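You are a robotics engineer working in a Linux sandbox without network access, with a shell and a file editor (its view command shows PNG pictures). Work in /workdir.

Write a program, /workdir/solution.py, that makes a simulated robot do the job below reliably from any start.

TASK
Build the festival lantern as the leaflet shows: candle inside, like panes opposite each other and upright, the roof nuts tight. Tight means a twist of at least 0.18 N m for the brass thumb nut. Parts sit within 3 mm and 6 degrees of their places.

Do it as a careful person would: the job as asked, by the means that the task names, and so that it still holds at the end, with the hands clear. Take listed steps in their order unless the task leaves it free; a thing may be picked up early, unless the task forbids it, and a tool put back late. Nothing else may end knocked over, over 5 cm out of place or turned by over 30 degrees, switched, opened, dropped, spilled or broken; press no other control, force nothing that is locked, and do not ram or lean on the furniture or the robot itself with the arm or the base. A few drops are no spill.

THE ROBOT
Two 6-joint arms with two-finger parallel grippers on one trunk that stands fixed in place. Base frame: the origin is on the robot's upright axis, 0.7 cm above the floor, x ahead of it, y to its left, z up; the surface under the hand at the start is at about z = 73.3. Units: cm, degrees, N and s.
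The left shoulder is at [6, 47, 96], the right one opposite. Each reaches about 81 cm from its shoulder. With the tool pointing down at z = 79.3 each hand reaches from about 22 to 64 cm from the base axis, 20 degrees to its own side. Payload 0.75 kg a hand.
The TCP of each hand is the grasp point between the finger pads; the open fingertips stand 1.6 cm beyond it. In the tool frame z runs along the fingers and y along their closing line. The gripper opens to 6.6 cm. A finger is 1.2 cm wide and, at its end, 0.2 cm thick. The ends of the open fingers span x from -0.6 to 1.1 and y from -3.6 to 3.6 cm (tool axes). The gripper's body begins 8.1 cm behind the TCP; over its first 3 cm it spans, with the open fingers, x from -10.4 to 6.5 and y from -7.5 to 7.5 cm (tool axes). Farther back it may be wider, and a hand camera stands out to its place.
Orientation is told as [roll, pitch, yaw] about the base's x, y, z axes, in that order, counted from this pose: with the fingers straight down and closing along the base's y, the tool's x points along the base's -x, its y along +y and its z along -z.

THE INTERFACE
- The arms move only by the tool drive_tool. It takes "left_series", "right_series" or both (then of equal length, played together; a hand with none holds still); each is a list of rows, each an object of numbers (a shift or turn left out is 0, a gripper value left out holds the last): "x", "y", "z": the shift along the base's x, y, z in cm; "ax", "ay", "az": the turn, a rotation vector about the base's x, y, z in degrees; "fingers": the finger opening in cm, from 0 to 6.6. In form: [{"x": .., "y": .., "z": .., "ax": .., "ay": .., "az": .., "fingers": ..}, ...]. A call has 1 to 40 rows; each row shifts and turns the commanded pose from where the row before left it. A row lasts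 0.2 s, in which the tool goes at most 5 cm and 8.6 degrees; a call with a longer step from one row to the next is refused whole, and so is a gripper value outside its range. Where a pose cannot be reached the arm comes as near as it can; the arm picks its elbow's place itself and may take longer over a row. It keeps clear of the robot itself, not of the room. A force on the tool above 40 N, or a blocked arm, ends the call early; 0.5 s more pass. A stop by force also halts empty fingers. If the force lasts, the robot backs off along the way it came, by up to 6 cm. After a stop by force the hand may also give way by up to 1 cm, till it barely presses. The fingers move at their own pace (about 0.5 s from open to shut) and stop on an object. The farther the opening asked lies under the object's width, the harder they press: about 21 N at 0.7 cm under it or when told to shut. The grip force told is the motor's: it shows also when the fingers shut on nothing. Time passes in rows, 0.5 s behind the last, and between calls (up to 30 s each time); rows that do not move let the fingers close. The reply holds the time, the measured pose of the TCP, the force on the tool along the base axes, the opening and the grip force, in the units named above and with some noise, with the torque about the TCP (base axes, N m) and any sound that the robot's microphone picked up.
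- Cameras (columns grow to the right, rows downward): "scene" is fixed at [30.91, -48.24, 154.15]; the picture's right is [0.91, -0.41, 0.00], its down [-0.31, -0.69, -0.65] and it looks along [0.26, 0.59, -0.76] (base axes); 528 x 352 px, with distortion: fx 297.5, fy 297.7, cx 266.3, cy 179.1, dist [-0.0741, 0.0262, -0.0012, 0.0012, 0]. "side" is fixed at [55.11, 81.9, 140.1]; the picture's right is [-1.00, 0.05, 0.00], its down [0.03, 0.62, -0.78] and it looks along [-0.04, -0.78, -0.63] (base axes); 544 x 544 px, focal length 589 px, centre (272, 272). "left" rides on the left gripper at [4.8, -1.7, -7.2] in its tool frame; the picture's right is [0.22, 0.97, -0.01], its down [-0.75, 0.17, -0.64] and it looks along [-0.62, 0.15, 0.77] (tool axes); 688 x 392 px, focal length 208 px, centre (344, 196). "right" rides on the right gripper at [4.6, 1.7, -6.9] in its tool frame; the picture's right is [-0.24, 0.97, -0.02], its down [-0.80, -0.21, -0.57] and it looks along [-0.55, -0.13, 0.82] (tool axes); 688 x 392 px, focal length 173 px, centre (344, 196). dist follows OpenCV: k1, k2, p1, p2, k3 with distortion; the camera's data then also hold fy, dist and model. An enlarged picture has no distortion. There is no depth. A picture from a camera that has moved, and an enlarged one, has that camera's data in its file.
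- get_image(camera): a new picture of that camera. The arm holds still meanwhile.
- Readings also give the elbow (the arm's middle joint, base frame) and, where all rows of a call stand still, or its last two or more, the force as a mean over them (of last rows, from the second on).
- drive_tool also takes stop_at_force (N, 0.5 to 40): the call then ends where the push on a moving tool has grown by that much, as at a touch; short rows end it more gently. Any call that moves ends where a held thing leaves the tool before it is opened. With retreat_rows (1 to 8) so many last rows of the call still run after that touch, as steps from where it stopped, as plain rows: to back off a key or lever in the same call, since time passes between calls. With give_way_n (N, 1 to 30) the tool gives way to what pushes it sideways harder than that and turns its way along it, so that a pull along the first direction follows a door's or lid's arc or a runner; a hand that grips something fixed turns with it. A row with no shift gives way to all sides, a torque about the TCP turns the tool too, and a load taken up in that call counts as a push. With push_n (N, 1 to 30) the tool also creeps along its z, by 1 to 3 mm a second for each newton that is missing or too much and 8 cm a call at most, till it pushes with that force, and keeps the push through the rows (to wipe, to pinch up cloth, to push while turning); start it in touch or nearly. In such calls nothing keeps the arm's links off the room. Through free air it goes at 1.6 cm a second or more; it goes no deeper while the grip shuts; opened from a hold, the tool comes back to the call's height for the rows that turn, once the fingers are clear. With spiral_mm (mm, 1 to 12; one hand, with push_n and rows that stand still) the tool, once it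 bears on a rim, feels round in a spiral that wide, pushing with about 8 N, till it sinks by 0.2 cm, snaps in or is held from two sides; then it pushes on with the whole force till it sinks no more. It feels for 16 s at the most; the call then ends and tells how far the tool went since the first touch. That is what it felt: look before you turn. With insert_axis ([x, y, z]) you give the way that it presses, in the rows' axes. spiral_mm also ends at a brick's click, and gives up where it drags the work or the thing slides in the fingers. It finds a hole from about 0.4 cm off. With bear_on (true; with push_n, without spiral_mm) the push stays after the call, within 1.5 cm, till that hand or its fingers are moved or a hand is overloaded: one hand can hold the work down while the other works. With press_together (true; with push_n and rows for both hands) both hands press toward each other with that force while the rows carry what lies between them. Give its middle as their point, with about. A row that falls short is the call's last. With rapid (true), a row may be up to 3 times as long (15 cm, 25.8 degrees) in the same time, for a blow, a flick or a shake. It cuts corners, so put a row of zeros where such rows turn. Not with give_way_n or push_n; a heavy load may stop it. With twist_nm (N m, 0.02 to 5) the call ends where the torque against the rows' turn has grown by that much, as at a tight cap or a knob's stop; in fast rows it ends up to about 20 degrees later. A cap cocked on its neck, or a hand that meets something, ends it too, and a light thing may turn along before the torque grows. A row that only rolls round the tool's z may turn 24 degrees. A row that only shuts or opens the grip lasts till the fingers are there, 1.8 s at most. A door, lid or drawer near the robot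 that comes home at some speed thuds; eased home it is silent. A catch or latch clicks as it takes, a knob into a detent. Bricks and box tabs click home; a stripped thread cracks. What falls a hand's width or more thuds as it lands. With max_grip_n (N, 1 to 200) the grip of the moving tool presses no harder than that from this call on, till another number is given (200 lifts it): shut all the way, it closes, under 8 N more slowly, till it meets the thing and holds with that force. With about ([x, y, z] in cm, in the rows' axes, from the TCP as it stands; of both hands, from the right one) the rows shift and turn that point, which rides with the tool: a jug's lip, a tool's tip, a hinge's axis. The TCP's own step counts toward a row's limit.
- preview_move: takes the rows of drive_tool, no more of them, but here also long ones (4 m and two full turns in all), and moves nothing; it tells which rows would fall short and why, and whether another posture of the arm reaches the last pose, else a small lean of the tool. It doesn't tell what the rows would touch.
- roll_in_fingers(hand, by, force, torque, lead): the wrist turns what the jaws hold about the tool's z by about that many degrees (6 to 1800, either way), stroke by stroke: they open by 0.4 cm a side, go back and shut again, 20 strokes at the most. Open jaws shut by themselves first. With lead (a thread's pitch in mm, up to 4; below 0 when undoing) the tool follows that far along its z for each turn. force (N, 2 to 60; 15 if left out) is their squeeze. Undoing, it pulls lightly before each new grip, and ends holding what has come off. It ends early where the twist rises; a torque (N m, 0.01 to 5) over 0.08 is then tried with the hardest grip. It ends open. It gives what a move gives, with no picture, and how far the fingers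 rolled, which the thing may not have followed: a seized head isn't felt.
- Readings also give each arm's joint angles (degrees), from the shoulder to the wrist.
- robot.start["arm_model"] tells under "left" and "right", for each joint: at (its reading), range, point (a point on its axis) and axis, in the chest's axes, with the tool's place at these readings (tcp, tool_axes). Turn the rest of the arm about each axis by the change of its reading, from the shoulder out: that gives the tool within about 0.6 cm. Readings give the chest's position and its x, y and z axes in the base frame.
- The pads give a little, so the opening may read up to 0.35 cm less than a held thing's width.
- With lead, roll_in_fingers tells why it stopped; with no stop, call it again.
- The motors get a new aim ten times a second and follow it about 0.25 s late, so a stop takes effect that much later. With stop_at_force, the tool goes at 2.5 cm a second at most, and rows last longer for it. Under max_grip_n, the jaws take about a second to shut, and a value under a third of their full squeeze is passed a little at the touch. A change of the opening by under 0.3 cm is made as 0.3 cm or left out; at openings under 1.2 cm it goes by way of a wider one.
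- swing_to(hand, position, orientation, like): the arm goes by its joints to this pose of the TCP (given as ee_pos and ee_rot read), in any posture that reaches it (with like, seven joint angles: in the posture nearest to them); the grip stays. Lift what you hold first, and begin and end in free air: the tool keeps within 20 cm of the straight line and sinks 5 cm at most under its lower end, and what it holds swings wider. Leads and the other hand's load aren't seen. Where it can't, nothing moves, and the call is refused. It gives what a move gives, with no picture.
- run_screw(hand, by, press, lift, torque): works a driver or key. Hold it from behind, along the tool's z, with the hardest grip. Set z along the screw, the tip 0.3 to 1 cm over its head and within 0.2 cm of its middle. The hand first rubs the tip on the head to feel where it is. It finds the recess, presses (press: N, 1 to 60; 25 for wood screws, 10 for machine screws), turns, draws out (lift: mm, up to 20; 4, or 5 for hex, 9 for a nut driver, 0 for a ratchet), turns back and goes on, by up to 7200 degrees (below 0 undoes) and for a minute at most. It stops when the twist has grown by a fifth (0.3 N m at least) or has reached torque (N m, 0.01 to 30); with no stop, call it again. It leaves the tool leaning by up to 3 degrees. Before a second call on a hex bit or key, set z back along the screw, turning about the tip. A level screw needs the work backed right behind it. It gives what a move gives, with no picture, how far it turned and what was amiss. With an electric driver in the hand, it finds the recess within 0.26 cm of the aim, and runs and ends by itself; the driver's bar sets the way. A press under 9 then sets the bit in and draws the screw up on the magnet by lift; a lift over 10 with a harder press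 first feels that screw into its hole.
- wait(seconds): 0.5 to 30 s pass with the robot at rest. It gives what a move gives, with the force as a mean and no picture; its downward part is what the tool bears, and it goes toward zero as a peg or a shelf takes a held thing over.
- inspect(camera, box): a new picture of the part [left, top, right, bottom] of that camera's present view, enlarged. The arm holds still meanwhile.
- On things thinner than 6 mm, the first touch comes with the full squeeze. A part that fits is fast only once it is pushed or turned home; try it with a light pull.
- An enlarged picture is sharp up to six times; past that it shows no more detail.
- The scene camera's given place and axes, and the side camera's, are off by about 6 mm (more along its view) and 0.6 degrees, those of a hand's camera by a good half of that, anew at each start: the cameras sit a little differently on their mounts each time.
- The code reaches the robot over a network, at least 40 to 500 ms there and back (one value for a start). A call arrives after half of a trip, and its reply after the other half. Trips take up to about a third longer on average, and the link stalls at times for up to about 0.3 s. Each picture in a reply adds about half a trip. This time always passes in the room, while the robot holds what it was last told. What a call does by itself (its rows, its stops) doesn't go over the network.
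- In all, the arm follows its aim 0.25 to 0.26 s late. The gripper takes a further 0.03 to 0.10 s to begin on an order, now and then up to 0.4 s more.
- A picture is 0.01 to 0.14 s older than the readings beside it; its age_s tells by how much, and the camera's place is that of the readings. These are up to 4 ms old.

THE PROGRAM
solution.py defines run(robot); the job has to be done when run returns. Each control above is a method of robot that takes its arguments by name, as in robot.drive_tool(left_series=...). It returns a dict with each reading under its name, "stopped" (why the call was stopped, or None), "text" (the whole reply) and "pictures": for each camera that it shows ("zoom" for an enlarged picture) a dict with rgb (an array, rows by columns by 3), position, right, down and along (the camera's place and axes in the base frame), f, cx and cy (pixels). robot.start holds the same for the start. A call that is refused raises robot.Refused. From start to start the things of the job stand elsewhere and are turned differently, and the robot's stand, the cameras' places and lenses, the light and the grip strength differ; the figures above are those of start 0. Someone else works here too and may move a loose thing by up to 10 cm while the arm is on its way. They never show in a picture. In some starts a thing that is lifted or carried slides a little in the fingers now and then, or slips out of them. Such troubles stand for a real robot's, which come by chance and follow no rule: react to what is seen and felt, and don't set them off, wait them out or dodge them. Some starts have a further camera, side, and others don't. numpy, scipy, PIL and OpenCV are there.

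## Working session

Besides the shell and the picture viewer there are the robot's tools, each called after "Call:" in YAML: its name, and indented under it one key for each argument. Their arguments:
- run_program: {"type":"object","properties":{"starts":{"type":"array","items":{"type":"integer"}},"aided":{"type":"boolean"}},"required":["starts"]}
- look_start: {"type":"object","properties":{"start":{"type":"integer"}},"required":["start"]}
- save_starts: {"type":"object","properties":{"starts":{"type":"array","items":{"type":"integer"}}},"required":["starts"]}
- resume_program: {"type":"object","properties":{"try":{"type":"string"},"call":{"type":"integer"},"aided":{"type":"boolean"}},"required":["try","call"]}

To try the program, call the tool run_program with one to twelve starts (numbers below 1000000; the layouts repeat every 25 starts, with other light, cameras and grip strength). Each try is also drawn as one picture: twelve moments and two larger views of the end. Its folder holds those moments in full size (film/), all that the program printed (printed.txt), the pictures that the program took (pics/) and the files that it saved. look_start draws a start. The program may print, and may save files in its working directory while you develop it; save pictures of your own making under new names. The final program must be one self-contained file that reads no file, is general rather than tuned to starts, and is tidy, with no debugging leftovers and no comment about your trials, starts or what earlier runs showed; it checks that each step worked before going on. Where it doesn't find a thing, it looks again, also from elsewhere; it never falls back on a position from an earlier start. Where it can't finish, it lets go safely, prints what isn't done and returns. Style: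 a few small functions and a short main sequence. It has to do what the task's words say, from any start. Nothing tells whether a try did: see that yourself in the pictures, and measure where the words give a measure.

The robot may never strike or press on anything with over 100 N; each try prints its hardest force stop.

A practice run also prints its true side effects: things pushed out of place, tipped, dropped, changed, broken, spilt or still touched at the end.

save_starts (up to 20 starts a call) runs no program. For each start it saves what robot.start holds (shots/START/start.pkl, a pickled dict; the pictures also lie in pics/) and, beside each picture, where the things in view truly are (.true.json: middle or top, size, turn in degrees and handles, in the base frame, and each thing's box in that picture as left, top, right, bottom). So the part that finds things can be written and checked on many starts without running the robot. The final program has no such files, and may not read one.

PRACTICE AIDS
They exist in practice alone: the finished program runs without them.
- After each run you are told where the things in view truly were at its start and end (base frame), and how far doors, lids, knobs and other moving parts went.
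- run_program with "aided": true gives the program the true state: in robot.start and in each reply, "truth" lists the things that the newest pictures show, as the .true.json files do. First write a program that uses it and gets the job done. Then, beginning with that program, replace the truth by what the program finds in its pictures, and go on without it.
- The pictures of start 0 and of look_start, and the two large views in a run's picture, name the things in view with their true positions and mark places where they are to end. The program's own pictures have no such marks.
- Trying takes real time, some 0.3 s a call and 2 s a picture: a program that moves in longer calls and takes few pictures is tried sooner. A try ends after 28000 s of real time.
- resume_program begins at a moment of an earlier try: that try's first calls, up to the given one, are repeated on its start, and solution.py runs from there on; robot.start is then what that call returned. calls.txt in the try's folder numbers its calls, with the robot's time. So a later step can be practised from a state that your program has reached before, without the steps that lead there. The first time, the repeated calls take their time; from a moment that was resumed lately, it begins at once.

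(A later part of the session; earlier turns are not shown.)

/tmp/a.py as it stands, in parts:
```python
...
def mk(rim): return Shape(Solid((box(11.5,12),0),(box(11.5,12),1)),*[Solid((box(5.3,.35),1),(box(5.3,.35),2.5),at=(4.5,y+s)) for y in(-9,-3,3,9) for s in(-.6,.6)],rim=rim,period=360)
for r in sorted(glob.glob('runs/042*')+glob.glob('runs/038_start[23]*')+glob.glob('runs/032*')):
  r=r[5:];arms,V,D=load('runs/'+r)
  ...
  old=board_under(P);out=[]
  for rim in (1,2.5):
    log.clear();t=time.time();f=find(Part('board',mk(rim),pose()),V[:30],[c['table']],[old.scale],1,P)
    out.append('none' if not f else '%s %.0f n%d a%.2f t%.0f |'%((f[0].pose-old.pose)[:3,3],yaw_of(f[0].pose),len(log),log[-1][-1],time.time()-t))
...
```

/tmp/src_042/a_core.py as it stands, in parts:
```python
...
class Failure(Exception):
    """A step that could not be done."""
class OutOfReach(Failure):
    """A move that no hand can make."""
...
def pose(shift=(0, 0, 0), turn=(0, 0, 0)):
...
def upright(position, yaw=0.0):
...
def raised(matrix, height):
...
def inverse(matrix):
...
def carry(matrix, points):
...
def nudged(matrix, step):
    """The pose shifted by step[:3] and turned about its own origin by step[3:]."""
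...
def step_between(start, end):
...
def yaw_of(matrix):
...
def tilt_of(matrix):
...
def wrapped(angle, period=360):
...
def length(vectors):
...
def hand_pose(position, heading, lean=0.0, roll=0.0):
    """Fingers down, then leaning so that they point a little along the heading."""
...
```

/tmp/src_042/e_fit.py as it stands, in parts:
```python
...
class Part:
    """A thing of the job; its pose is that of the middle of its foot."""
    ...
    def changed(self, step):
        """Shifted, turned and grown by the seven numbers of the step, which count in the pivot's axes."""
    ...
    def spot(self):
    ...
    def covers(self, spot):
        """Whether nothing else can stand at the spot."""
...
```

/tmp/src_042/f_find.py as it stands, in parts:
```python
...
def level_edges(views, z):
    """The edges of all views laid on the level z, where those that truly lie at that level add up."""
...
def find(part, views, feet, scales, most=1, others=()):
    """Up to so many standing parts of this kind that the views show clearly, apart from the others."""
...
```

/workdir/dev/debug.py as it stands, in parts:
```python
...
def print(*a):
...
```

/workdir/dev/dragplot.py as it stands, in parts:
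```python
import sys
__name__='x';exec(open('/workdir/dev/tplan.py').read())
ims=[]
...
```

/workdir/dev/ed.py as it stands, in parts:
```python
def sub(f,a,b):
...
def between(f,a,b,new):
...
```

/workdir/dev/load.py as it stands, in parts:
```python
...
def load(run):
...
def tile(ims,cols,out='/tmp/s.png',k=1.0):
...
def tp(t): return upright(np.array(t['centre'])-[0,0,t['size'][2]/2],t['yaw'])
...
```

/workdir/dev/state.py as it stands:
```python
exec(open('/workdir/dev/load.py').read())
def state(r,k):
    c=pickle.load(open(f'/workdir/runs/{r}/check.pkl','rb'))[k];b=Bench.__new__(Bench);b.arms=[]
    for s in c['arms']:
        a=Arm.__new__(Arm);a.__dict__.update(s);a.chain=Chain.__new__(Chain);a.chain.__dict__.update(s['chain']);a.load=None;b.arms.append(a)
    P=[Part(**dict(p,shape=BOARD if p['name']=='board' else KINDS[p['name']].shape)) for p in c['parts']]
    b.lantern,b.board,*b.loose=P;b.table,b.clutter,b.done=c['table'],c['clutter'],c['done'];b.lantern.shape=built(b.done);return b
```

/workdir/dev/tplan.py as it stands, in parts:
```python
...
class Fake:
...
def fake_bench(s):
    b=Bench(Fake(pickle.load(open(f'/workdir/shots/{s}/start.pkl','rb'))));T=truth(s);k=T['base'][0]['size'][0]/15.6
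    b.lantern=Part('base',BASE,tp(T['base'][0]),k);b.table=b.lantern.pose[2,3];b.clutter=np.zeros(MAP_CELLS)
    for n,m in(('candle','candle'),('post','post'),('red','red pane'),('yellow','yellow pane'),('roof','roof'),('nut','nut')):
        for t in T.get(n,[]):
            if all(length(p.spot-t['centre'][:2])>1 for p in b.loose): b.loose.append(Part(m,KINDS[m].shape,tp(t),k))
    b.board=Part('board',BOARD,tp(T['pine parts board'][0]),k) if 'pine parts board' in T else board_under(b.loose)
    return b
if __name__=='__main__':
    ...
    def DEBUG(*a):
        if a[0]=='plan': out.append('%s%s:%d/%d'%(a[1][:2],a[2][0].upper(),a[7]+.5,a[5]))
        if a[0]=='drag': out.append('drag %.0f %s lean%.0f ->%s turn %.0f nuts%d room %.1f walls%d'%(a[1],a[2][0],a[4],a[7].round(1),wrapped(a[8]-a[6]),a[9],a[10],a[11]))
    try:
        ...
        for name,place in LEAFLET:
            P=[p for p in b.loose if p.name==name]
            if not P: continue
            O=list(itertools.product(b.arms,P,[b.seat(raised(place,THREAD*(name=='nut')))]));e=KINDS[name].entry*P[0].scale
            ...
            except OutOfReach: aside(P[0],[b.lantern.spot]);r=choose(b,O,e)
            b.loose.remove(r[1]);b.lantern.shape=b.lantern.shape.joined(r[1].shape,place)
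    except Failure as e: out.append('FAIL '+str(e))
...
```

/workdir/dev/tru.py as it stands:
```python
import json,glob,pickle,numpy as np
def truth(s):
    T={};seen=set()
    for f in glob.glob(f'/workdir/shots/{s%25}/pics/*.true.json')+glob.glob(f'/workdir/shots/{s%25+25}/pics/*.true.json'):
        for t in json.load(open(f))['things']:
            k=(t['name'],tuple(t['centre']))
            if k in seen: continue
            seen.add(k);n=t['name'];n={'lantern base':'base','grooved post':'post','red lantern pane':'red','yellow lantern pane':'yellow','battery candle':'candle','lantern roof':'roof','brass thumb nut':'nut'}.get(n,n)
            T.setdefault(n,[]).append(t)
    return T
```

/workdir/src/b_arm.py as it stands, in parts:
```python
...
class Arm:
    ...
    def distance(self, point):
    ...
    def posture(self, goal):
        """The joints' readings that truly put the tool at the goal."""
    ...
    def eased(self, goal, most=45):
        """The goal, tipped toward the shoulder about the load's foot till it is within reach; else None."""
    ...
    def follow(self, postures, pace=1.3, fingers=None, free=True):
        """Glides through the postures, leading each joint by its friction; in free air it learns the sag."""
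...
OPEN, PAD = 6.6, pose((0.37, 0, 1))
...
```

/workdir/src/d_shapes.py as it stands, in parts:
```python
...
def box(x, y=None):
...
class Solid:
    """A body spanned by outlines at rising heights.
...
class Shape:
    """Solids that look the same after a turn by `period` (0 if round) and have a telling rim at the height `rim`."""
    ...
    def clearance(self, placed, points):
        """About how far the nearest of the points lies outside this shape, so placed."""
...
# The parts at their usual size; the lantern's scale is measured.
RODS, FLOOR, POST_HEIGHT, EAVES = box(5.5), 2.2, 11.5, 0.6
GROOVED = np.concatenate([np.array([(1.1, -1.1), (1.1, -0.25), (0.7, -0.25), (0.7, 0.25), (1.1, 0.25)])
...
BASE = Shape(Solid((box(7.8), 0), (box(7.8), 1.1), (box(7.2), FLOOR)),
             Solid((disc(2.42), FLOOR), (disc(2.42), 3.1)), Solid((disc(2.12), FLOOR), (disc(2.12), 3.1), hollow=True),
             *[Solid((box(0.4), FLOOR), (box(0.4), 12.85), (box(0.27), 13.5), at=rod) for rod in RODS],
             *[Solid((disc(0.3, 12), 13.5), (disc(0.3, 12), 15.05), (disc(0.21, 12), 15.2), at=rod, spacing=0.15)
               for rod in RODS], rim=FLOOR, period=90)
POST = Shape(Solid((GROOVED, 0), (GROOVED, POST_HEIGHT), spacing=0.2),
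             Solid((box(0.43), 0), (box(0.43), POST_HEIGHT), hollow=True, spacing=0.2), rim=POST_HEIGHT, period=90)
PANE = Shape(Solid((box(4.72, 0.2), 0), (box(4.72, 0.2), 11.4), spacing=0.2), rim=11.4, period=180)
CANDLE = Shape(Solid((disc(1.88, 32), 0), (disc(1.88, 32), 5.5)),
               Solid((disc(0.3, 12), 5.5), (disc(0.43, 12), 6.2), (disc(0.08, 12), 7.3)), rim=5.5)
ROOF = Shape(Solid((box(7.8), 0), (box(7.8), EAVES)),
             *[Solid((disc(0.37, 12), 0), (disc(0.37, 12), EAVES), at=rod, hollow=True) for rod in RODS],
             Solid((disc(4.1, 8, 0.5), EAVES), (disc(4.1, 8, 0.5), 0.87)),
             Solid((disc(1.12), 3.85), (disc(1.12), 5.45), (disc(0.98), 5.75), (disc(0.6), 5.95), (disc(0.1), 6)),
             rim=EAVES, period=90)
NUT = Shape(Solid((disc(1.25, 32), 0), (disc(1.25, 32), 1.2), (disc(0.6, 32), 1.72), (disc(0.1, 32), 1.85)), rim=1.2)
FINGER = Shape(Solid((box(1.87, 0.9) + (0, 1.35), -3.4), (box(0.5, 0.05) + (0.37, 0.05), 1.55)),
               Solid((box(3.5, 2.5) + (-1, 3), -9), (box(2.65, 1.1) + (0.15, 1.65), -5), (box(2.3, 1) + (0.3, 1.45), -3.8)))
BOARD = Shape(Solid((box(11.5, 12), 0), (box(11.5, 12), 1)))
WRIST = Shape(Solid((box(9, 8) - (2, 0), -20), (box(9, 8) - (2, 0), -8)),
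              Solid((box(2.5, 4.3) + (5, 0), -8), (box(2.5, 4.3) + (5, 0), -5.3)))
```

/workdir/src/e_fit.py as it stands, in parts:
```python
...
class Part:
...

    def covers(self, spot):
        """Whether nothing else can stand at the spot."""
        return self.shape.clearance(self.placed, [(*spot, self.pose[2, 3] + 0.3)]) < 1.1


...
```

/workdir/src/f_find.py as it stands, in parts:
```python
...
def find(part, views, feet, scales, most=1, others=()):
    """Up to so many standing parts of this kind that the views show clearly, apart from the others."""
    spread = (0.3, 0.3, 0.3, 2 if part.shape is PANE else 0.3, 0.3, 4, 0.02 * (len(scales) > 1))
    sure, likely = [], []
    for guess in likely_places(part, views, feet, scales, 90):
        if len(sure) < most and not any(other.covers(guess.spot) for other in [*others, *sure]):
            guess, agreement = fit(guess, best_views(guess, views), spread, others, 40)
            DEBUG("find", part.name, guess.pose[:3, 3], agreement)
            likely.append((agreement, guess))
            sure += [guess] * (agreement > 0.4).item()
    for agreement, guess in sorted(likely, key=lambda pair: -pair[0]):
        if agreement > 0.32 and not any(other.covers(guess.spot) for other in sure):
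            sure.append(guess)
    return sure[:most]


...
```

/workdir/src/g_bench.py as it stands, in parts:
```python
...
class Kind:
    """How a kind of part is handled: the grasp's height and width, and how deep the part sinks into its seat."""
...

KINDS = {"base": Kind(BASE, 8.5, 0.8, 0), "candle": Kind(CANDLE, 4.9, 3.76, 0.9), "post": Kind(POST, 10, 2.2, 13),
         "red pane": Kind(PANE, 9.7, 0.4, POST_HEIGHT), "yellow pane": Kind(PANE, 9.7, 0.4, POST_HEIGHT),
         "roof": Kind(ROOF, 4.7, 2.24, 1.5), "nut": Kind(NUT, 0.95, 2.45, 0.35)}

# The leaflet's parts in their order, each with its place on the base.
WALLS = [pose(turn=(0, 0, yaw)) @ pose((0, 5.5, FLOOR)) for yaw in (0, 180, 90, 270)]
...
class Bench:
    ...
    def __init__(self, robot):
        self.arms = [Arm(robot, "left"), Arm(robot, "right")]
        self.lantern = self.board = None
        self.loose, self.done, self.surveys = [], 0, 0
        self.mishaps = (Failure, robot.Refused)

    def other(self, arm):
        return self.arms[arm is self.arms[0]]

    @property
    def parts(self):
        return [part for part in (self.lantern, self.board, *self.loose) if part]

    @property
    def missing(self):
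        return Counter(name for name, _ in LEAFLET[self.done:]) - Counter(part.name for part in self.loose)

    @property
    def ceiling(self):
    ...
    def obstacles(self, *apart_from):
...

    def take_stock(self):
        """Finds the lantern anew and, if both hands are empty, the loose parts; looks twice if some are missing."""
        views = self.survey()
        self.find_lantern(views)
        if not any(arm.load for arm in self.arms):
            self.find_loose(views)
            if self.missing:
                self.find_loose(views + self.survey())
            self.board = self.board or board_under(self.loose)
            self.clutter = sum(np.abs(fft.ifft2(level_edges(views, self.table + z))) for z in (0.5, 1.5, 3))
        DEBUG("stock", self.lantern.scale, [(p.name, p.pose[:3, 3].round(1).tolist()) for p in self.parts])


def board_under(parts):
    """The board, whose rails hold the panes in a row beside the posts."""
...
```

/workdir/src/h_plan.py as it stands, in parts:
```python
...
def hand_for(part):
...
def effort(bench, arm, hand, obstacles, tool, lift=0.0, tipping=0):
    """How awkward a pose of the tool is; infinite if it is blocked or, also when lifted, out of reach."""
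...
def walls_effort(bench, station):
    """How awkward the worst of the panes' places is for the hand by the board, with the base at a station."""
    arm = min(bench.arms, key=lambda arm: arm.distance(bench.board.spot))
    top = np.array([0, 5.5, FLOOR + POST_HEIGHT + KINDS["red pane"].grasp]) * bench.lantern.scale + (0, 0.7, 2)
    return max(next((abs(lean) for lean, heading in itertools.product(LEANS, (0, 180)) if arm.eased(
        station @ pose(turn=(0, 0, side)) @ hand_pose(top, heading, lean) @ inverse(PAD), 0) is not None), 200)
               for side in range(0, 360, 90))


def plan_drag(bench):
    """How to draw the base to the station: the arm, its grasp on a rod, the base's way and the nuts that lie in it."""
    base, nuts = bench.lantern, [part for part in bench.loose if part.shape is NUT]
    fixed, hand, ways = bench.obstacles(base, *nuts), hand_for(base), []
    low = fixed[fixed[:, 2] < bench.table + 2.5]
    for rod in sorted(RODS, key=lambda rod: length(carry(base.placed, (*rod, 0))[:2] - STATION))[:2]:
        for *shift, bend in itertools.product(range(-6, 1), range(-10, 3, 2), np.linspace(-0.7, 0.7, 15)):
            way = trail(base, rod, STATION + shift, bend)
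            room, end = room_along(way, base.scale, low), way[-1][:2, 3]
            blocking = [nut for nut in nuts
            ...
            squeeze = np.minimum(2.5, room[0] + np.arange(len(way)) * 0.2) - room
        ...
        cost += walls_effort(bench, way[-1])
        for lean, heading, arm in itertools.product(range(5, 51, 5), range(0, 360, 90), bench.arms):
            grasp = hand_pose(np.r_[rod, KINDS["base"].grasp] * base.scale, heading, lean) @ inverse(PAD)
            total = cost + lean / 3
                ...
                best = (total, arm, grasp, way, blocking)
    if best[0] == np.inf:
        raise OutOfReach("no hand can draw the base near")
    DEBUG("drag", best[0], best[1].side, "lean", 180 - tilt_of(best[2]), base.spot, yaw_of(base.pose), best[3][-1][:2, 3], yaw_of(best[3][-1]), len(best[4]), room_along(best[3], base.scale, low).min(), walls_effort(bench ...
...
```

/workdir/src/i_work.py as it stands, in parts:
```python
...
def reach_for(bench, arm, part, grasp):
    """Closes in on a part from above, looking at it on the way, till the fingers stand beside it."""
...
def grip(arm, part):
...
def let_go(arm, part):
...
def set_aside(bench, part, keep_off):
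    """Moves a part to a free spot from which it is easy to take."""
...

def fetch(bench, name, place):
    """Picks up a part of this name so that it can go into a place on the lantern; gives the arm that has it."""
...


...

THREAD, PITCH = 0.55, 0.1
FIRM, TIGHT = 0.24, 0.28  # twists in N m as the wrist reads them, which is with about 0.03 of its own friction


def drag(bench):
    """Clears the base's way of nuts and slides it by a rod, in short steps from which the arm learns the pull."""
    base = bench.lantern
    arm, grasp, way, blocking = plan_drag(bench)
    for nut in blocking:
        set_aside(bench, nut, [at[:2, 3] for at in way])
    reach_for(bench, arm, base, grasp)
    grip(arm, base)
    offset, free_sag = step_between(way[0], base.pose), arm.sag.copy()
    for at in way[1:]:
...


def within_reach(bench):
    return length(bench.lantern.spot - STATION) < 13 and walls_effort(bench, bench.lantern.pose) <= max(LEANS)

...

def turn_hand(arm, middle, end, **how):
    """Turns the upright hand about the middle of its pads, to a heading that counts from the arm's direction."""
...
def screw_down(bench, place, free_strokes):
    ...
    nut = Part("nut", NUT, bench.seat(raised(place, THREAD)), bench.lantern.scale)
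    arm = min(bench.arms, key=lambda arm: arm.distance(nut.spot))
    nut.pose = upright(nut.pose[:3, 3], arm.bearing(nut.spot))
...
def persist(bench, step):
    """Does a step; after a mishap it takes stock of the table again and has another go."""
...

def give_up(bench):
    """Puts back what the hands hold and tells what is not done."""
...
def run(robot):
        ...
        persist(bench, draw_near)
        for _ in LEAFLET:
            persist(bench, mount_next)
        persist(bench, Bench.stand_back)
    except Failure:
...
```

```bash
cd /workdir && ls runs/*/dump.pkl | tr '\n' ' '; df -h . | tail -1; sed -i "s/glob.glob('runs\/042\*')+glob.glob('runs\/038_start\[23\]\*')+glob.glob('runs\/032\*')/glob.glob('runs\/042*')+glob.glob('runs\/038_start[23]*')/" /tmp/a.py && OMP_NUM_THREADS=1 python3 /tmp/a.py
```

```text
runs/010_start22/dump.pkl runs/011_start22/dump.pkl runs/012_start22/dump.pkl runs/013_start22/dump.pkl runs/014_start22/dump.pkl runs/015_start22/dump.pkl runs/016_start0/dump.pkl runs/016_start1/dump.pkl runs/016_start11/dump.pkl runs/016_start12/dump.pkl runs/016_start14/dump.pkl runs/016_start15/dump.pkl runs/016_start17/dump.pkl runs/016_start2/dump.pkl runs/016_start22/dump.pkl runs/016_start3/dump.pkl runs/016_start5/dump.pkl runs/016_start8/dump.pkl runs/017_start22/dump.pkl runs/018_start22/dump.pkl runs/019_start22/dump.pkl runs/019_start3/dump.pkl runs/020_start22/dump.pkl runs/021_start22/dump.pkl runs/022_start22/dump.pkl runs/023_start22/dump.pkl runs/024_start22/dump.pkl runs/025_start22/dump.pkl runs/026_start22/dump.pkl runs/027_start22/dump.pkl runs/028_start22/dump.pkl runs/029_start22/dump.pkl runs/030_start22/dump.pkl runs/031_start22/dump.pkl runs/033_start22/dump.pkl runs/034_start22/dump.pkl runs/035_start22/dump.pkl runs/036_start0/dump.pkl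 runs/036_start14/dump.pkl runs/036_start17/dump.pkl runs/036_start3/dump.pkl runs/037_start0/dump.pkl runs/037_start11/dump.pkl runs/037_start17/dump.pkl runs/037_start24/dump.pkl runs/038_start0/dump.pkl runs/038_start17/dump.pkl runs/038_start24/dump.pkl runs/038_start3/dump.pkl runs/039_start0/dump.pkl runs/040_start0/dump.pkl runs/041_start0/dump.pkl runs/042_start0/dump.pkl runs/042_start11/dump.pkl runs/042_start13/dump.pkl runs/042_start14/dump.pkl runs/042_start15/dump.pkl runs/042_start17/dump.pkl runs/042_start20/dump.pkl runs/042_start21/dump.pkl runs/043_start0/dump.pkl runs/043_start14/dump.pkl runs/043_start21/dump.pkl runs/044_start17/dump.pkl runs/045_start17/dump.pkl runs/046_start17/dump.pkl /dev/vda        252G  5.9G   76G   8% /
038_start24 -107 [ 0.28 -0.42  0.31] -107 n1 a0.57 t2 | [ 0.26 -0.45  0.34] -107 n1 a0.55 t0 |
038_start3 -96 [0.11 0.06 0.6 ] -95 n1 a0.54 t1 | [0.09 0.05 0.62] -95 n2 a0.54 t1 |
042_start0 -84 [0.31 0.01 0.42] -84 n1 a0.53 t1 | [ 1.3  -8.86  0.46] 96 n82 a0.11 t9 |
042_start11 -85 [-0.46 -0.05  0.19] -85 n1 a0.54 t1 | [-0.46 -0.05  0.19] -85 n2 a0.54 t0 |
042_start13 -105 [-0.17  0.05  0.36] -104 n1 a0.62 t1 | [-0.16  0.05  0.36] -104 n2 a0.63 t1 |
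042_start14 -86 [0.26 0.15 0.42] -86 n1 a0.49 t1 | [0.25 0.15 0.43] -86 n2 a0.49 t1 |
042_start15 -97 [ 0.42 -0.11  0.42] -97 n1 a0.57 t1 | [ 0.42 -0.11  0.42] -97 n1 a0.57 t0 |
042_start17 -97 [-0.74 -9.59  0.33] 83 n73 a0.03 t10 | [-0.74 -9.59  0.33] 83 n83 a0.09 t10 |
042_start21 -88 [-0.44 -0.06  0.28] -88 n1 a0.59 t1 | [-0.44 -0.06  0.28] -88 n1 a0.59 t0 |
```

```bash
cd /workdir && sed -i "s/for rim in (1,2.5)/for rim in (1,)/; s/\[old.scale\],1,P)/[old.scale],1,[])/" /tmp/a.py && OMP_NUM_THREADS=1 python3 /tmp/a.py
```

```text
038_start24 -107 [ 0.29 -0.42  0.32] -107 n90 a0.10 t8 |
038_start3 -96 [0.1  0.07 0.58] -95 n90 a0.18 t8 |
042_start0 -84 [0.29 0.02 0.46] -84 n1 a0.40 t1 |
042_start11 -85 [-0.46 -0.04  0.21] -85 n90 a0.03 t8 |
042_start13 -105 [-0.17  0.04  0.37] -104 n1 a0.43 t1 |
042_start14 -86 [0.26 0.16 0.42] -86 n90 a0.06 t8 |
042_start15 -97 [ 0.41 -0.09  0.44] -97 n90 a0.11 t8 |
042_start17 -97 [0.42 0.02 0.28] -97 n90 a0.03 t8 |
042_start21 -88 [-0.45 -0.06  0.3 ] -88 n1 a0.42 t1 |
```

```bash
cd /workdir && cp -r src /tmp/src_046 && cat > /tmp/e.py <<'E'
exec(open('/workdir/dev/ed.py').read())
sub('d_shapes','''BOARD = Shape(Solid((box(11.5, 12), 0), (box(11.5, 12), 1)))
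''','')
sub('d_shapes','''FINGER = Shape(''','''BOARD = Shape(Solid((box(11.5, 12), 0), (box(11.5, 12), 1)),
              *[Solid((box(5.3, 0.35), 1), (box(5.3, 0.35), 2.5), at=(4.5, slot + side))
                for slot in SLOTS for side in (-0.6, 0.6)], rim=1, period=360)
FINGER = Shape(''')
sub('d_shapes','RODS, FLOOR, POST_HEIGHT, EAVES = box(5.5), 2.2, 11.5, 0.6','RODS, FLOOR, POST_HEIGHT, EAVES, SLOTS = box(5.5), 2.2, 11.5, 0.6, (-9, -3, 3, 9)')
sub('e_fit','''    def covers(self, spot):
        """Whether nothing else can stand at the spot."""
        return self.shape.clearance(self.placed, [(*spot, self.pose[2, 3] + 0.3)]) < 1.1
''','''    def excludes(self, other):
        """Whether this part leaves the other no room to stand; the board may lie under any part."""
        foot = (*other.spot, self.pose[2, 3] + 0.3)
        return other.shape is not BOARD and self.shape.clearance(self.placed, [foot]) < 1.1
''')
sub('f_find','other.covers(guess.spot) for other in [*others','other.excludes(guess) for other in [*others')
sub('f_find','other.covers(guess.spot) for other in sure','other.excludes(guess) for other in sure')
between('g_bench','KINDS = {','# The leaflet','''KINDS = {"base": Kind(BASE, 8.5, 0.8, 0), "board": Kind(BOARD, 2.2, 1.9, 0),
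         "candle": Kind(CANDLE, 4.9, 3.76, 0.9), "post": Kind(POST, 10, 2.2, 13),
         "red pane": Kind(PANE, 9.7, 0.4, POST_HEIGHT), "yellow pane": Kind(PANE, 9.7, 0.4, POST_HEIGHT),
         "roof": Kind(ROOF, 4.7, 2.24, 1.5), "nut": Kind(NUT, 0.95, 2.45, 0.35)}

''')
E
cat dev/ed.py
```

```text
def sub(f,a,b):
    f='/workdir/src/'+f if '/' not in f else f
    s=open(f).read(); assert s.count(a)==1,(f,a,s.count(a)); open(f,'w').write(s.replace(a,b))
def between(f,a,b,new):
    f='/workdir/src/'+f;s=open(f).read();i=s.index(a);j=s.index(b,i) if b else len(s);open(f,'w').write(s[:i]+new+s[j:])
```

```bash
cd /workdir && sed -i "s/sub('\([a-z]_[a-z]*\)'/sub('\1.py'/; s/between('\([a-z]_[a-z]*\)'/between('\1.py'/" /tmp/e.py && cat >> /tmp/e.py <<'E'
sub('g_bench.py','self.lantern = self.board = None','self.lantern = self.board = self.board_home = None')
between('g_bench.py','''            self.board = self.board or board_under''',None,'''            self.find_board(views)
            self.clutter = sum(np.abs(fft.ifft2(level_edges(views, self.table + z))) for z in (0.5, 1.5, 3))
        DEBUG("stock", self.lantern.scale, [(p.name, p.pose[:3, 3].round(1).tolist()) for p in self.parts])
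''')
sub('g_bench.py','''    def take_stock(self):''','''    def find_board(self, views):
        found = find(Part("board", BOARD, pose()), views, [self.table], [self.lantern.scale], 1, self.loose)
        if not found:
            raise Failure("the parts board is not to be seen")
        self.board = found[0]

    def take_stock(self):''')
sub('h_plan.py','''def plan_drag(bench):''','''def plan_hold(bench, part, handle, way, obstacles, limit=np.inf):
    """The easiest hold, under a limit, on a part's handle as it slides along a way: its cost, the arm and the grasp."""
    hand, best = hand_for(part), (limit, None, None)
    for lean, heading, arm in itertools.product(range(5, 51, 5), range(0, 360, 90), bench.arms):
        grasp = hand_pose(np.r_[handle, KINDS[part.name].grasp] * part.scale, heading, lean) @ inverse(PAD)
        cost = lean / 3
        for at in way[::3]:
            if cost < best[0]:
                cost += effort(bench, arm, hand, np.r_[obstacles, replace(part, pose=at).points], at @ grasp) / 20
        if cost < best[0]:
            best = (cost, arm, grasp)
    return best


def plan_drag(bench):''')
between('h_plan.py','''        for lean, heading, arm in itertools.product(range(5, 51, 5), range(0, 360, 90), bench.arms):
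            grasp = hand_pose(np.r_[rod''','''    if best[0] == np.inf:
        raise OutOfReach("no hand can draw''','''        holding, arm, grasp = plan_hold(bench, base, rod, way, fixed, best[0] - cost)
        if arm:
            best = (cost + holding, arm, grasp, way, blocking)
''')
sub('h_plan.py','fixed, hand, ways = bench.obstacles(base, *nuts), hand_for(base), []','fixed, ways = bench.obstacles(base, *nuts), []')
between('i_work.py','def drag(bench):','def within_reach','''def drag(bench):
    """Clears the base's way of nuts and slides it by a rod."""
    arm, grasp, way, blocking = plan_drag(bench)
    for nut in blocking:
        set_aside(bench, nut, [at[:2, 3] for at in way])
    slide(bench, arm, bench.lantern, grasp, way)


''')
sub('i_work.py','''def fetch(bench''','''def slide(bench, arm, part, grasp, way):
    """Grips a part and slides it along a way on the table, in short steps from which the arm learns the pull."""
    reach_for(bench, arm, part, grasp)
    grip(arm, part)
    offset, free_sag = step_between(way[0], part.pose), arm.sag.copy()
    for at in way[1:]:
        part.pose = nudged(at, offset)
        arm.follow([arm.posture(part.pose @ grasp)], pace=0.5)
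        DEBUG("   dragged", step_between(part.pose @ grasp, arm.tool), arm.gap)
    arm.sag = free_sag
    let_go(arm, part)


def fetch(bench''')
sub('i_work.py','''def turn_hand(''','''def move_board(bench, goal):
    """Slides the board to a goal by the inner end of its nearest rails, unless it stands about there."""
    board, step = bench.board, step_between(bench.board.pose, goal) * (1, 1, 0, 0, 0, 1)
    if length(step[:2]) > 2:
        way = [nudged(board.pose, step * share) for share in np.linspace(0, 1, 10)]
        slot = min(SLOTS, key=lambda slot: carry(board.placed, (0, slot, 0))[0])
        _, arm, grasp = plan_hold(bench, board, (0.3, slot), way, bench.obstacles(board))
        if not arm:
            raise OutOfReach("no hand can slide the board")
        DEBUG("board", step, 180 - tilt_of(grasp), arm.posture(way[0] @ grasp))
        slide(bench, arm, board, grasp, way)
        bench.take_stock()
    if length(bench.board.spot - goal[:2, 3]) > 2:
        raise Failure("the board has not come along")


def draw_board(bench):
    """Draws the board nearer, past the lantern, if the hand could not grip its far pane straight."""
    board, arm = bench.board, bench.nearest(bench.board.spot)
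    across = carry(inverse(board.pose), arm.chain.shoulder)[1]
    beyond = abs(across) + max(SLOTS) * board.scale - STRAIGHT_REACH
    if beyond > 2.5:
        if bench.board_home is None:
            bench.board_home = board.pose
        moved = [board.changed(np.r_[-aside, np.sign(across) * beyond, np.zeros(5)]) for aside in range(9)]
        move_board(bench, max(moved, key=lambda there: min(4, BOARD.clearance(there.placed, bench.lantern.points))).pose)


def return_board(bench):
    if bench.board_home is not None:
        move_board(bench, bench.board_home)


def turn_hand(''')
sub('i_work.py','''THREAD, PITCH = 0.55, 0.1
''','''STRAIGHT_REACH = 58.5  # how far from its shoulder an upright hand can still lift a pane
THREAD, PITCH = 0.55, 0.1
''')
sub('i_work.py','arm = min(bench.arms, key=lambda arm: arm.distance(nut.spot))','arm = bench.nearest(nut.spot)')
sub('h_plan.py','arm = min(bench.arms, key=lambda arm: arm.distance(bench.board.spot))','arm = bench.nearest(bench.board.spot)')
sub('g_bench.py','''    @property
    def parts(self):''','''    def nearest(self, spot):
        return min(self.arms, key=lambda arm: arm.distance(spot))

    @property
    def parts(self):''')
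sub('i_work.py','''def give_up(''','''def mount_all(bench, *names):
    for _ in (name for name, _ in LEAFLET if name in names):
        persist(bench, mount_next)


def give_up(''')
sub('i_work.py','''        for _ in LEAFLET:
            persist(bench, mount_next)
''','''        mount_all(bench, "candle", "post")
        persist(bench, draw_board)
        mount_all(bench, "red pane", "yellow pane")
        persist(bench, return_board)
        mount_all(bench, "roof", "nut")
''')
E
python3 /tmp/e.py && python3 - <<'E'
exec(open('/workdir/dev/ed.py').read())
sub('/workdir/dev/tplan.py',"    b.board=Part('board',BOARD,tp(T['pine parts board'][0]),k) if 'pine parts board' in T else board_under(b.loose)\n","""    pa=[p for p in b.loose if p.shape is PANE];yw=np.median([wrapped(yaw_of(p.pose)+90,180)-90 for p in pa]);far=max(pa,key=lambda p:p.spot[0])
    b.board=Part('board',BOARD,upright((*far.spot,b.table),yw)@pose((-4.5*k,-8.8*k,0)),k)
""")
sub('/workdir/dev/tplan.py',"""            P=[p for p in b.loose if p.name==name]
""","""            def slide(b,arm,part,grasp,way):
                for p in b.loose:
                    if p.shape is PANE: p.pose=way[-1]@inverse(way[0])@p.pose
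                part.pose=way[-1]
            b.take_stock=lambda:0
            if name=='red pane': draw_board(b)
            if name=='roof': return_board(b)
            P=[p for p in b.loose if p.name==name]
""")
sub('/workdir/dev/tplan.py',"""        if a[0]=='drag'""","""        if a[0]=='board': out.append('BOARD %s lean%.0f %s'%(a[1][:2].round(1),a[2],a[3].round()))
        if a[0]=='drag'""")
sub('/workdir/dev/tplan.py',"""            b.loose.remove(r[1]);""","""            if r[1].shape is PANE: t=raised(r[1].pose@r[3],1);out.append('c%.0f'%np.degrees(np.arccos(min(1,r[0].eased(t)[:3,1]@t[:3,1]))))
            b.loose.remove(r[1]);""")
E
export OMP_NUM_THREADS=1; (python3 dev/tplan.py 17 20 0 1 3 12 > /tmp/p1.txt 2>&1 &  python3 dev/tplan.py 24 16 14 15 18 11 > /tmp/p2.txt 2>&1; wait); cat /tmp/p1.txt /tmp/p2.txt
```

```text
17 drag 13 l lean5 ->[30.   5.2] turn 22 nuts1 room 4.5 walls0 [aside nuR:0/4 [ 31. -26.]] caR:0/23 poL:0/0 poL:5/10 poL:0/1 poL:20/23 FAIL no hand can slide the board 5s
20 drag 11 r lean15 ->[29.2  4.9] turn -10 nuts0 room 3.2 walls0 caR:0/0 poL:0/1 poL:5/6 poL:0/1 poL:15/19 FAIL no hand can slide the board 5s
0 drag 12 l lean15 ->[28.2  3.6] turn -16 nuts0 room 2.5 walls0 caR:0/2 poL:0/1 poL:10/13 poL:0/1 poL:0/2 reL:0/3 c0 reL:0/3 c0 yeL:0/2 c0 yeL:5/38 c8 roR:20/22 nuR:0/0 nuR:0/0 nuR:10/14 nuR:10/15 6s
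1 drag 12 l lean15 ->[29.9  4.2] turn -43 nuts0 room 1.8 walls0 caR:0/18 poL:0/1 poL:10/15 poL:0/1 poL:0/3 reL:0/3 c0 reL:0/3 c0 yeL:0/2 c0 yeL:5/38 c7 roR:35/38 nuR:0/0 nuR:0/0 nuR:15/17 nuR:15/18 6s
3 drag 8 l lean5 ->[30.   4.2] turn 15 nuts1 room 1.2 walls0 [aside nuL:0/17 [31. 27.]] caR:15/39 poL:5/6 poL:0/0 poL:0/1 poL:0/3 reL:0/2 c0 reL:0/3 c0 yeL:0/4 c0 yeL:0/24 c6 roR:25/26 nuR:0/9 nuL:0/9 nuR:15/38 nuR:0/8 6s
12 drag 12 l lean5 ->[30.3  4.7] turn 27 nuts1 room 3.1 walls0 [aside nuR:0/8 [ 31. -26.]] caR:0/11 poL:0/0 poL:0/3 poL:0/0 poL:0/0 reL:0/2 c0 reL:0/1 c0 yeL:0/4 c0 yeL:10/25 c3 roR:20/21 nuR:0/4 nuR:5/14 nuR:20/49 nuR:0/4 6s
24 drag 12 l lean20 ->[30.  4.] turn 9 nuts1 room 2.7 walls0 [aside nuR:0/9 [ 31. -26.]] caR:0/10 poL:5/5 poL:0/0 poL:0/1 poL:15/20 FAIL no hand can slide the board 5s
16 drag 7 l lean5 ->[30.  4.] turn 40 nuts0 room 5.6 walls0 caR:0/10 poL:10/11 poL:0/0 poL:0/1 poL:10/12 reL:0/2 c0 reL:0/35 c8 yeL:0/4 c0 yeL:0/4 c0 roR:25/28 nuR:0/4 nuR:10/24 nuR:15/36 nuR:0/4 7s
14 drag 56 l lean5 ->[27.   6.5] turn 26 nuts1 room 1.2 walls0 [aside nuR:0/2 [ 31. -26.]] [aside caR:35/41 [ 29. -34.]] caR:0/31 poL:5/5 poL:0/0 poL:0/0 poL:5/10 reL:0/2 c0 reL:0/2 c0 yeL:0/4 c0 yeL:20/56 c8 roR:30/31 nuR:0/0 nuR:10/15 nuR:30/53 nuR:0/0 6s
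15 drag 24 r lean5 ->[27.1  2.4] turn -79 nuts1 room 2.8 walls0 [aside nuR:0/16 [ 27. -33.]] caR:0/8 poL:0/1 poL:0/1 poL:10/12 poL:0/1 reL:0/3 c0 reL:0/2 c0 yeL:0/3 c0 yeL:15/21 c0 roR:0/0 nuR:5/15 nuR:0/11 nuR:0/11 nuR:5/21 7s
18 drag 4 l lean5 ->[30.   4.2] turn 10 nuts0 room 2.6 walls0 [aside caR:30/36 [ 31. -26.]] caR:0/10 poL:5/5 poL:0/0 poL:0/0 poL:0/2 reL:0/2 c0 reL:0/2 c0 yeL:0/4 c1 yeL:5/59 c12 roR:15/16 nuR:0/12 nuR:10/32 nuR:20/54 nuR:0/12 7s
11 drag 46 r lean5 ->[26.5  0.5] turn -25 nuts0 room 1.7 walls5 caR:0/22 poL:0/1 poL:20/26 poL:0/1 poL:0/2 reL:5/8 c0 reL:10/20 c1 yeL:0/2 c0 yeL:35/57 c2 roR:5/10 nuR:0/0 nuR:0/0 nuR:5/9 nuR:15/28 6s
```

```bash
cd /workdir && cat > /tmp/a.py <<'E'
__name__='x'
exec(open('/workdir/dev/tplan.py').read())
b=fake_bench(17);arm=b.arms[0];hand=hand_for(b.board);obs=b.obstacles()
for hx in (0.3,-0.3):
 for slot in (-9,):
  for heading,lean in [(0,l) for l in (30,35,40,45,50,55,60)]+[(180,-l) for l in (30,35,40,45,50)]:
    t=b.board.pose@hand_pose(np.r_[hx,slot,2.2]*b.board.scale,heading,lean)@inverse(PAD)
    loc=carry(inverse(t),obs).T
    print(hx,heading,lean,arm.eased(t,0) is not None,np.array([(p[:, :3] @ loc + p[:, 3:]).max(0).min() for p in hand.hulls]).round(1),round(carry(t,hand.corners)[:,2].min()-b.table,1),arm.posture(t).round())
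E
OMP_NUM_THREADS=1 python3 /tmp/a.py
```

```text
0.3 0 30 True [-4.6 -1.3  0.9  0.1  0.8  0.7] 1.6 [-12.  43.  89. -39.  53. 111.]
0.3 0 35 True [-5.2 -1.3  0.9  0.7  0.8  0.7] 1.6 [-11.  44.  89. -45.  55. 117.]
0.3 0 40 True [-5.7 -1.3  0.9  0.3  0.8  0.7] 1.6 [ -9.  46.  89. -50.  57. 122.]
0.3 0 45 True [-5.8 -1.3  0.8 -0.1  0.8  0.7] 1.6 [ -7.  47.  88. -55.  60. 126.]
0.3 0 50 True [-5.8 -1.3  0.8 -0.3  0.9  0.7] 0.9 [ -6.  49.  88. -59.  63. 130.]
0.3 0 55 True [-5.7 -1.3  0.8 -0.6  0.9  0.7] 0.1 [ -4.  51.  87. -63.  67. 134.]
0.3 0 60 True [-5.5 -1.3  0.8 -1.   0.9  0.7] -0.7 [ -3.  54.  86. -66.  71. 137.]
0.3 180 -30 True [-5.6 -1.3  0.8  0.7  0.9 -0.3] 1.6 [-12.  44.  89. -39.  53. -68.]
0.3 180 -35 True [-5.8 -1.3  0.8  0.7  0.9 -0.6] 1.6 [-10.  45.  89. -45.  55. -62.]
0.3 180 -40 True [-5.8 -1.3  0.8  0.7  0.9 -0.9] 1.6 [ -8.  46.  89. -50.  57. -57.]
0.3 180 -45 True [-5.8 -0.7  0.8  0.7  0.8 -1. ] 0.7 [ -6.  48.  88. -55.  60. -53.]
0.3 180 -50 True [-5.5 -0.1  0.8  0.7  0.8 -1.3] -0.6 [ -5.  50.  87. -59.  64. -49.]
-0.3 0 30 True [-4.7 -1.3  0.8  0.7  0.8  0.7] 1.6 [-12.  43.  89. -39.  53. 112.]
-0.3 0 35 True [-5.2 -1.3  0.8  0.4  0.8  0.7] 1.6 [-10.  44.  89. -44.  55. 117.]
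-0.3 0 40 True [-5.6 -1.3  0.8 -0.1  0.9  0.7] 1.6 [ -8.  46.  89. -50.  58. 122.]
-0.3 0 45 True [-5.6 -1.3  0.8 -0.6  0.8  0.7] 1.6 [ -6.  47.  88. -54.  61. 127.]
-0.3 0 50 True [-5.5 -1.3  0.8 -0.8  0.7  0.7] 0.9 [ -5.  49.  88. -58.  64. 131.]
-0.3 0 55 True [-5.5 -1.3  0.8 -1.1  0.7  0.7] 0.1 [ -3.  51.  87. -62.  67. 134.]
-0.3 0 60 True [-5.3 -1.3  0.8 -1.3  0.7  0.7] -0.7 [ -2.  54.  85. -65.  71. 137.]
-0.3 180 -30 True [-5.4 -1.3  0.8  0.7  0.8 -0.6] 1.6 [-11.  44.  89. -39.  53. -67.]
-0.3 180 -35 True [-5.5 -1.3  0.7  0.7  0.8 -1. ] 1.6 [ -9.  45.  89. -44.  55. -62.]
-0.3 180 -40 True [-5.6 -0.9  0.7  0.7  0.8 -1.1] 1.6 [ -7.  46.  89. -50.  58. -57.]
-0.3 180 -45 True [-5.6 -0.3  0.7  0.7  0.8 -1.3] 0.7 [ -6.  48.  88. -54.  61. -53.]
-0.3 180 -50 True [-5.4 -0.1  0.7  0.7  0.8 -1.3] -0.6 [ -4.  50.  87. -58.  64. -49.]
```

```bash
cd /workdir && sed -i 's/obs=b.obstacles()/b.loose=[p for p in b.loose if p.shape is not POST];obs=b.obstacles()/' /tmp/a.py && OMP_NUM_THREADS=1 python3 /tmp/a.py
```

```text
0.3 0 30 True [-0.5  2.5  0.9  0.1  0.8  1.9] 1.6 [-12.  43.  89. -39.  53. 111.]
0.3 0 35 True [-0.1  1.7  0.9  0.7  0.8  1.9] 1.6 [-11.  44.  89. -45.  55. 117.]
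0.3 0 40 True [0.5 1.2 0.9 1.1 0.8 1.9] 1.6 [ -9.  46.  89. -50.  57. 122.]
0.3 0 45 True [1.1 0.7 0.8 1.5 0.8 1.9] 1.6 [ -7.  47.  88. -55.  60. 126.]
0.3 0 50 True [1.7 0.1 0.8 1.8 0.9 1.9] 0.9 [ -6.  49.  88. -59.  63. 130.]
0.3 0 55 True [ 1.  -0.5  0.8  2.1  0.9  1.8] 0.1 [ -4.  51.  87. -63.  67. 134.]
0.3 0 60 True [ 0.2 -1.1  0.8  2.3  0.9  1.4] -0.7 [ -3.  54.  86. -66.  71. 137.]
0.3 180 -30 True [-0.5 -1.3  0.8  1.9  0.9  0.9] 1.6 [-12.  44.  89. -39.  53. -68.]
0.3 180 -35 True [-0.1 -1.3  0.8  1.9  0.9  1.2] 1.6 [-10.  45.  89. -45.  55. -62.]
0.3 180 -40 True [ 0.5 -1.3  0.8  1.9  0.9  1.5] 1.6 [ -8.  46.  89. -50.  57. -57.]
0.3 180 -45 True [ 1.1 -0.7  0.8  1.9  0.8  1.8] 0.7 [ -6.  48.  88. -55.  60. -53.]
0.3 180 -50 True [ 0.3 -0.1  0.9  1.9  0.8  2.1] -0.6 [ -5.  50.  87. -59.  64. -49.]
-0.3 0 30 True [-0.2  2.4  0.8  0.7  0.8  1.9] 1.6 [-12.  43.  89. -39.  53. 112.]
-0.3 0 35 True [0.3 1.8 0.8 1.2 0.8 1.9] 1.6 [-10.  44.  89. -44.  55. 117.]
-0.3 0 40 True [0.9 1.3 0.8 1.6 0.9 1.9] 1.6 [ -8.  46.  89. -50.  58. 122.]
-0.3 0 45 True [1.5 0.7 0.8 1.9 0.9 1.9] 1.6 [ -6.  47.  88. -54.  61. 127.]
-0.3 0 50 True [1.5 0.1 0.8 2.2 0.9 2. ] 0.9 [ -5.  49.  88. -58.  64. 131.]
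-0.3 0 55 True [ 0.9 -0.4  0.8  2.4  0.9  1.9] 0.1 [ -3.  51.  87. -62.  67. 134.]
-0.3 0 60 True [ 0.3 -1.   0.8  2.7  0.9  1.5] -0.7 [ -2.  54.  85. -65.  71. 137.]
-0.3 180 -30 True [-0.2 -1.3  0.8  1.9  0.8  1.4] 1.6 [-11.  44.  89. -39.  53. -67.]
-0.3 180 -35 True [ 0.3 -1.3  0.8  1.9  0.8  1.7] 1.6 [ -9.  45.  89. -44.  55. -62.]
-0.3 180 -40 True [ 0.9 -0.9  0.9  1.9  0.8  1.9] 1.6 [ -7.  46.  89. -50.  58. -57.]
-0.3 180 -45 True [ 1.5 -0.3  0.9  2.   0.8  2.2] 0.7 [ -6.  48.  88. -54.  61. -53.]
-0.3 180 -50 True [0.7 0.3 0.9 2.2 0.8 2.4] -0.6 [ -4.  50.  87. -58.  64. -49.]
```

```bash
cd /workdir && grep -m1 stock runs/042_start17/debug.txt; grep -m1 stock runs/038_start24/debug.txt; cat > /tmp/a.py <<'E'
exec(open('/workdir/dev/load.py').read())
arms,V,D=load('runs/042_start17');a=cv2.resize(V[4].rgb[10:206,220:564],None,fx=2,fy=2,interpolation=cv2.INTER_CUBIC)
import re;L=open('runs/042_start17/debug.txt').read();n=[int(x) for x in re.findall(r'view (\d+)',L[L.index('== step 7'):])][0]
tile([a,V[n].rgb],2)
E
OMP_NUM_THREADS=1 python3 /tmp/a.py
```

```text
stock 1.06 [('base', [54.6, -0.4, 73.0]), ('board', [58.9, 25.9, 72.6]), ('roof', [63.0, -24.1, 73.1]), ('candle', [56.0, -39.1, 73.1]), ('red pane', [49.3, 22.4, 74.0]), ('red pane', [55.9, 21.6, 74.0]), ('yellow pane', [59.9, 20.7, 74.0]), ('yellow pane', [68.4, 20.0, 73.9]), ('post', [54.9, 36.3, 73.9]), ('post', [50.8, 33.9, 73.9]), ('post', [61.9, 33.7, 73.9]), ('post', [69.8, 35.5, 73.8]), ('nut', [51.8, -20.8, 73.1]), ('nut', [45.2, -23.7, 73.0]), ('nut', [39.7, -8.3, 73.1]), ('nut', [49.6, -41.0, 73.1])]
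stock 0.96 [('base', [57.7, -2.4, 73.2]), ('board', [56.0, 24.8, 72.9]), ('roof', [60.1, -25.1, 73.2]), ('candle', [43.9, -43.5, 73.4]), ('red pane', [46.8, 22.7, 74.3]), ('red pane', [50.9, 22.8, 74.3]), ('yellow pane', [58.1, 19.3, 74.2]), ('yellow pane', [63.3, 17.7, 74.1]), ('post', [55.7, 31.3, 74.2]), ('post', [59.6, 30.2, 74.2]), ('post', [49.9, 36.5, 74.2]), ('post', [67.6, 30.7, 74.1]), ('nut', [48.8, -20.3, 73.3]), ('nut', [40.7, -25.7, 73.4]), ('nut', [41.4, -11.1, 73.3]), ('nut', [45.0, -31.6, 73.3])]
```

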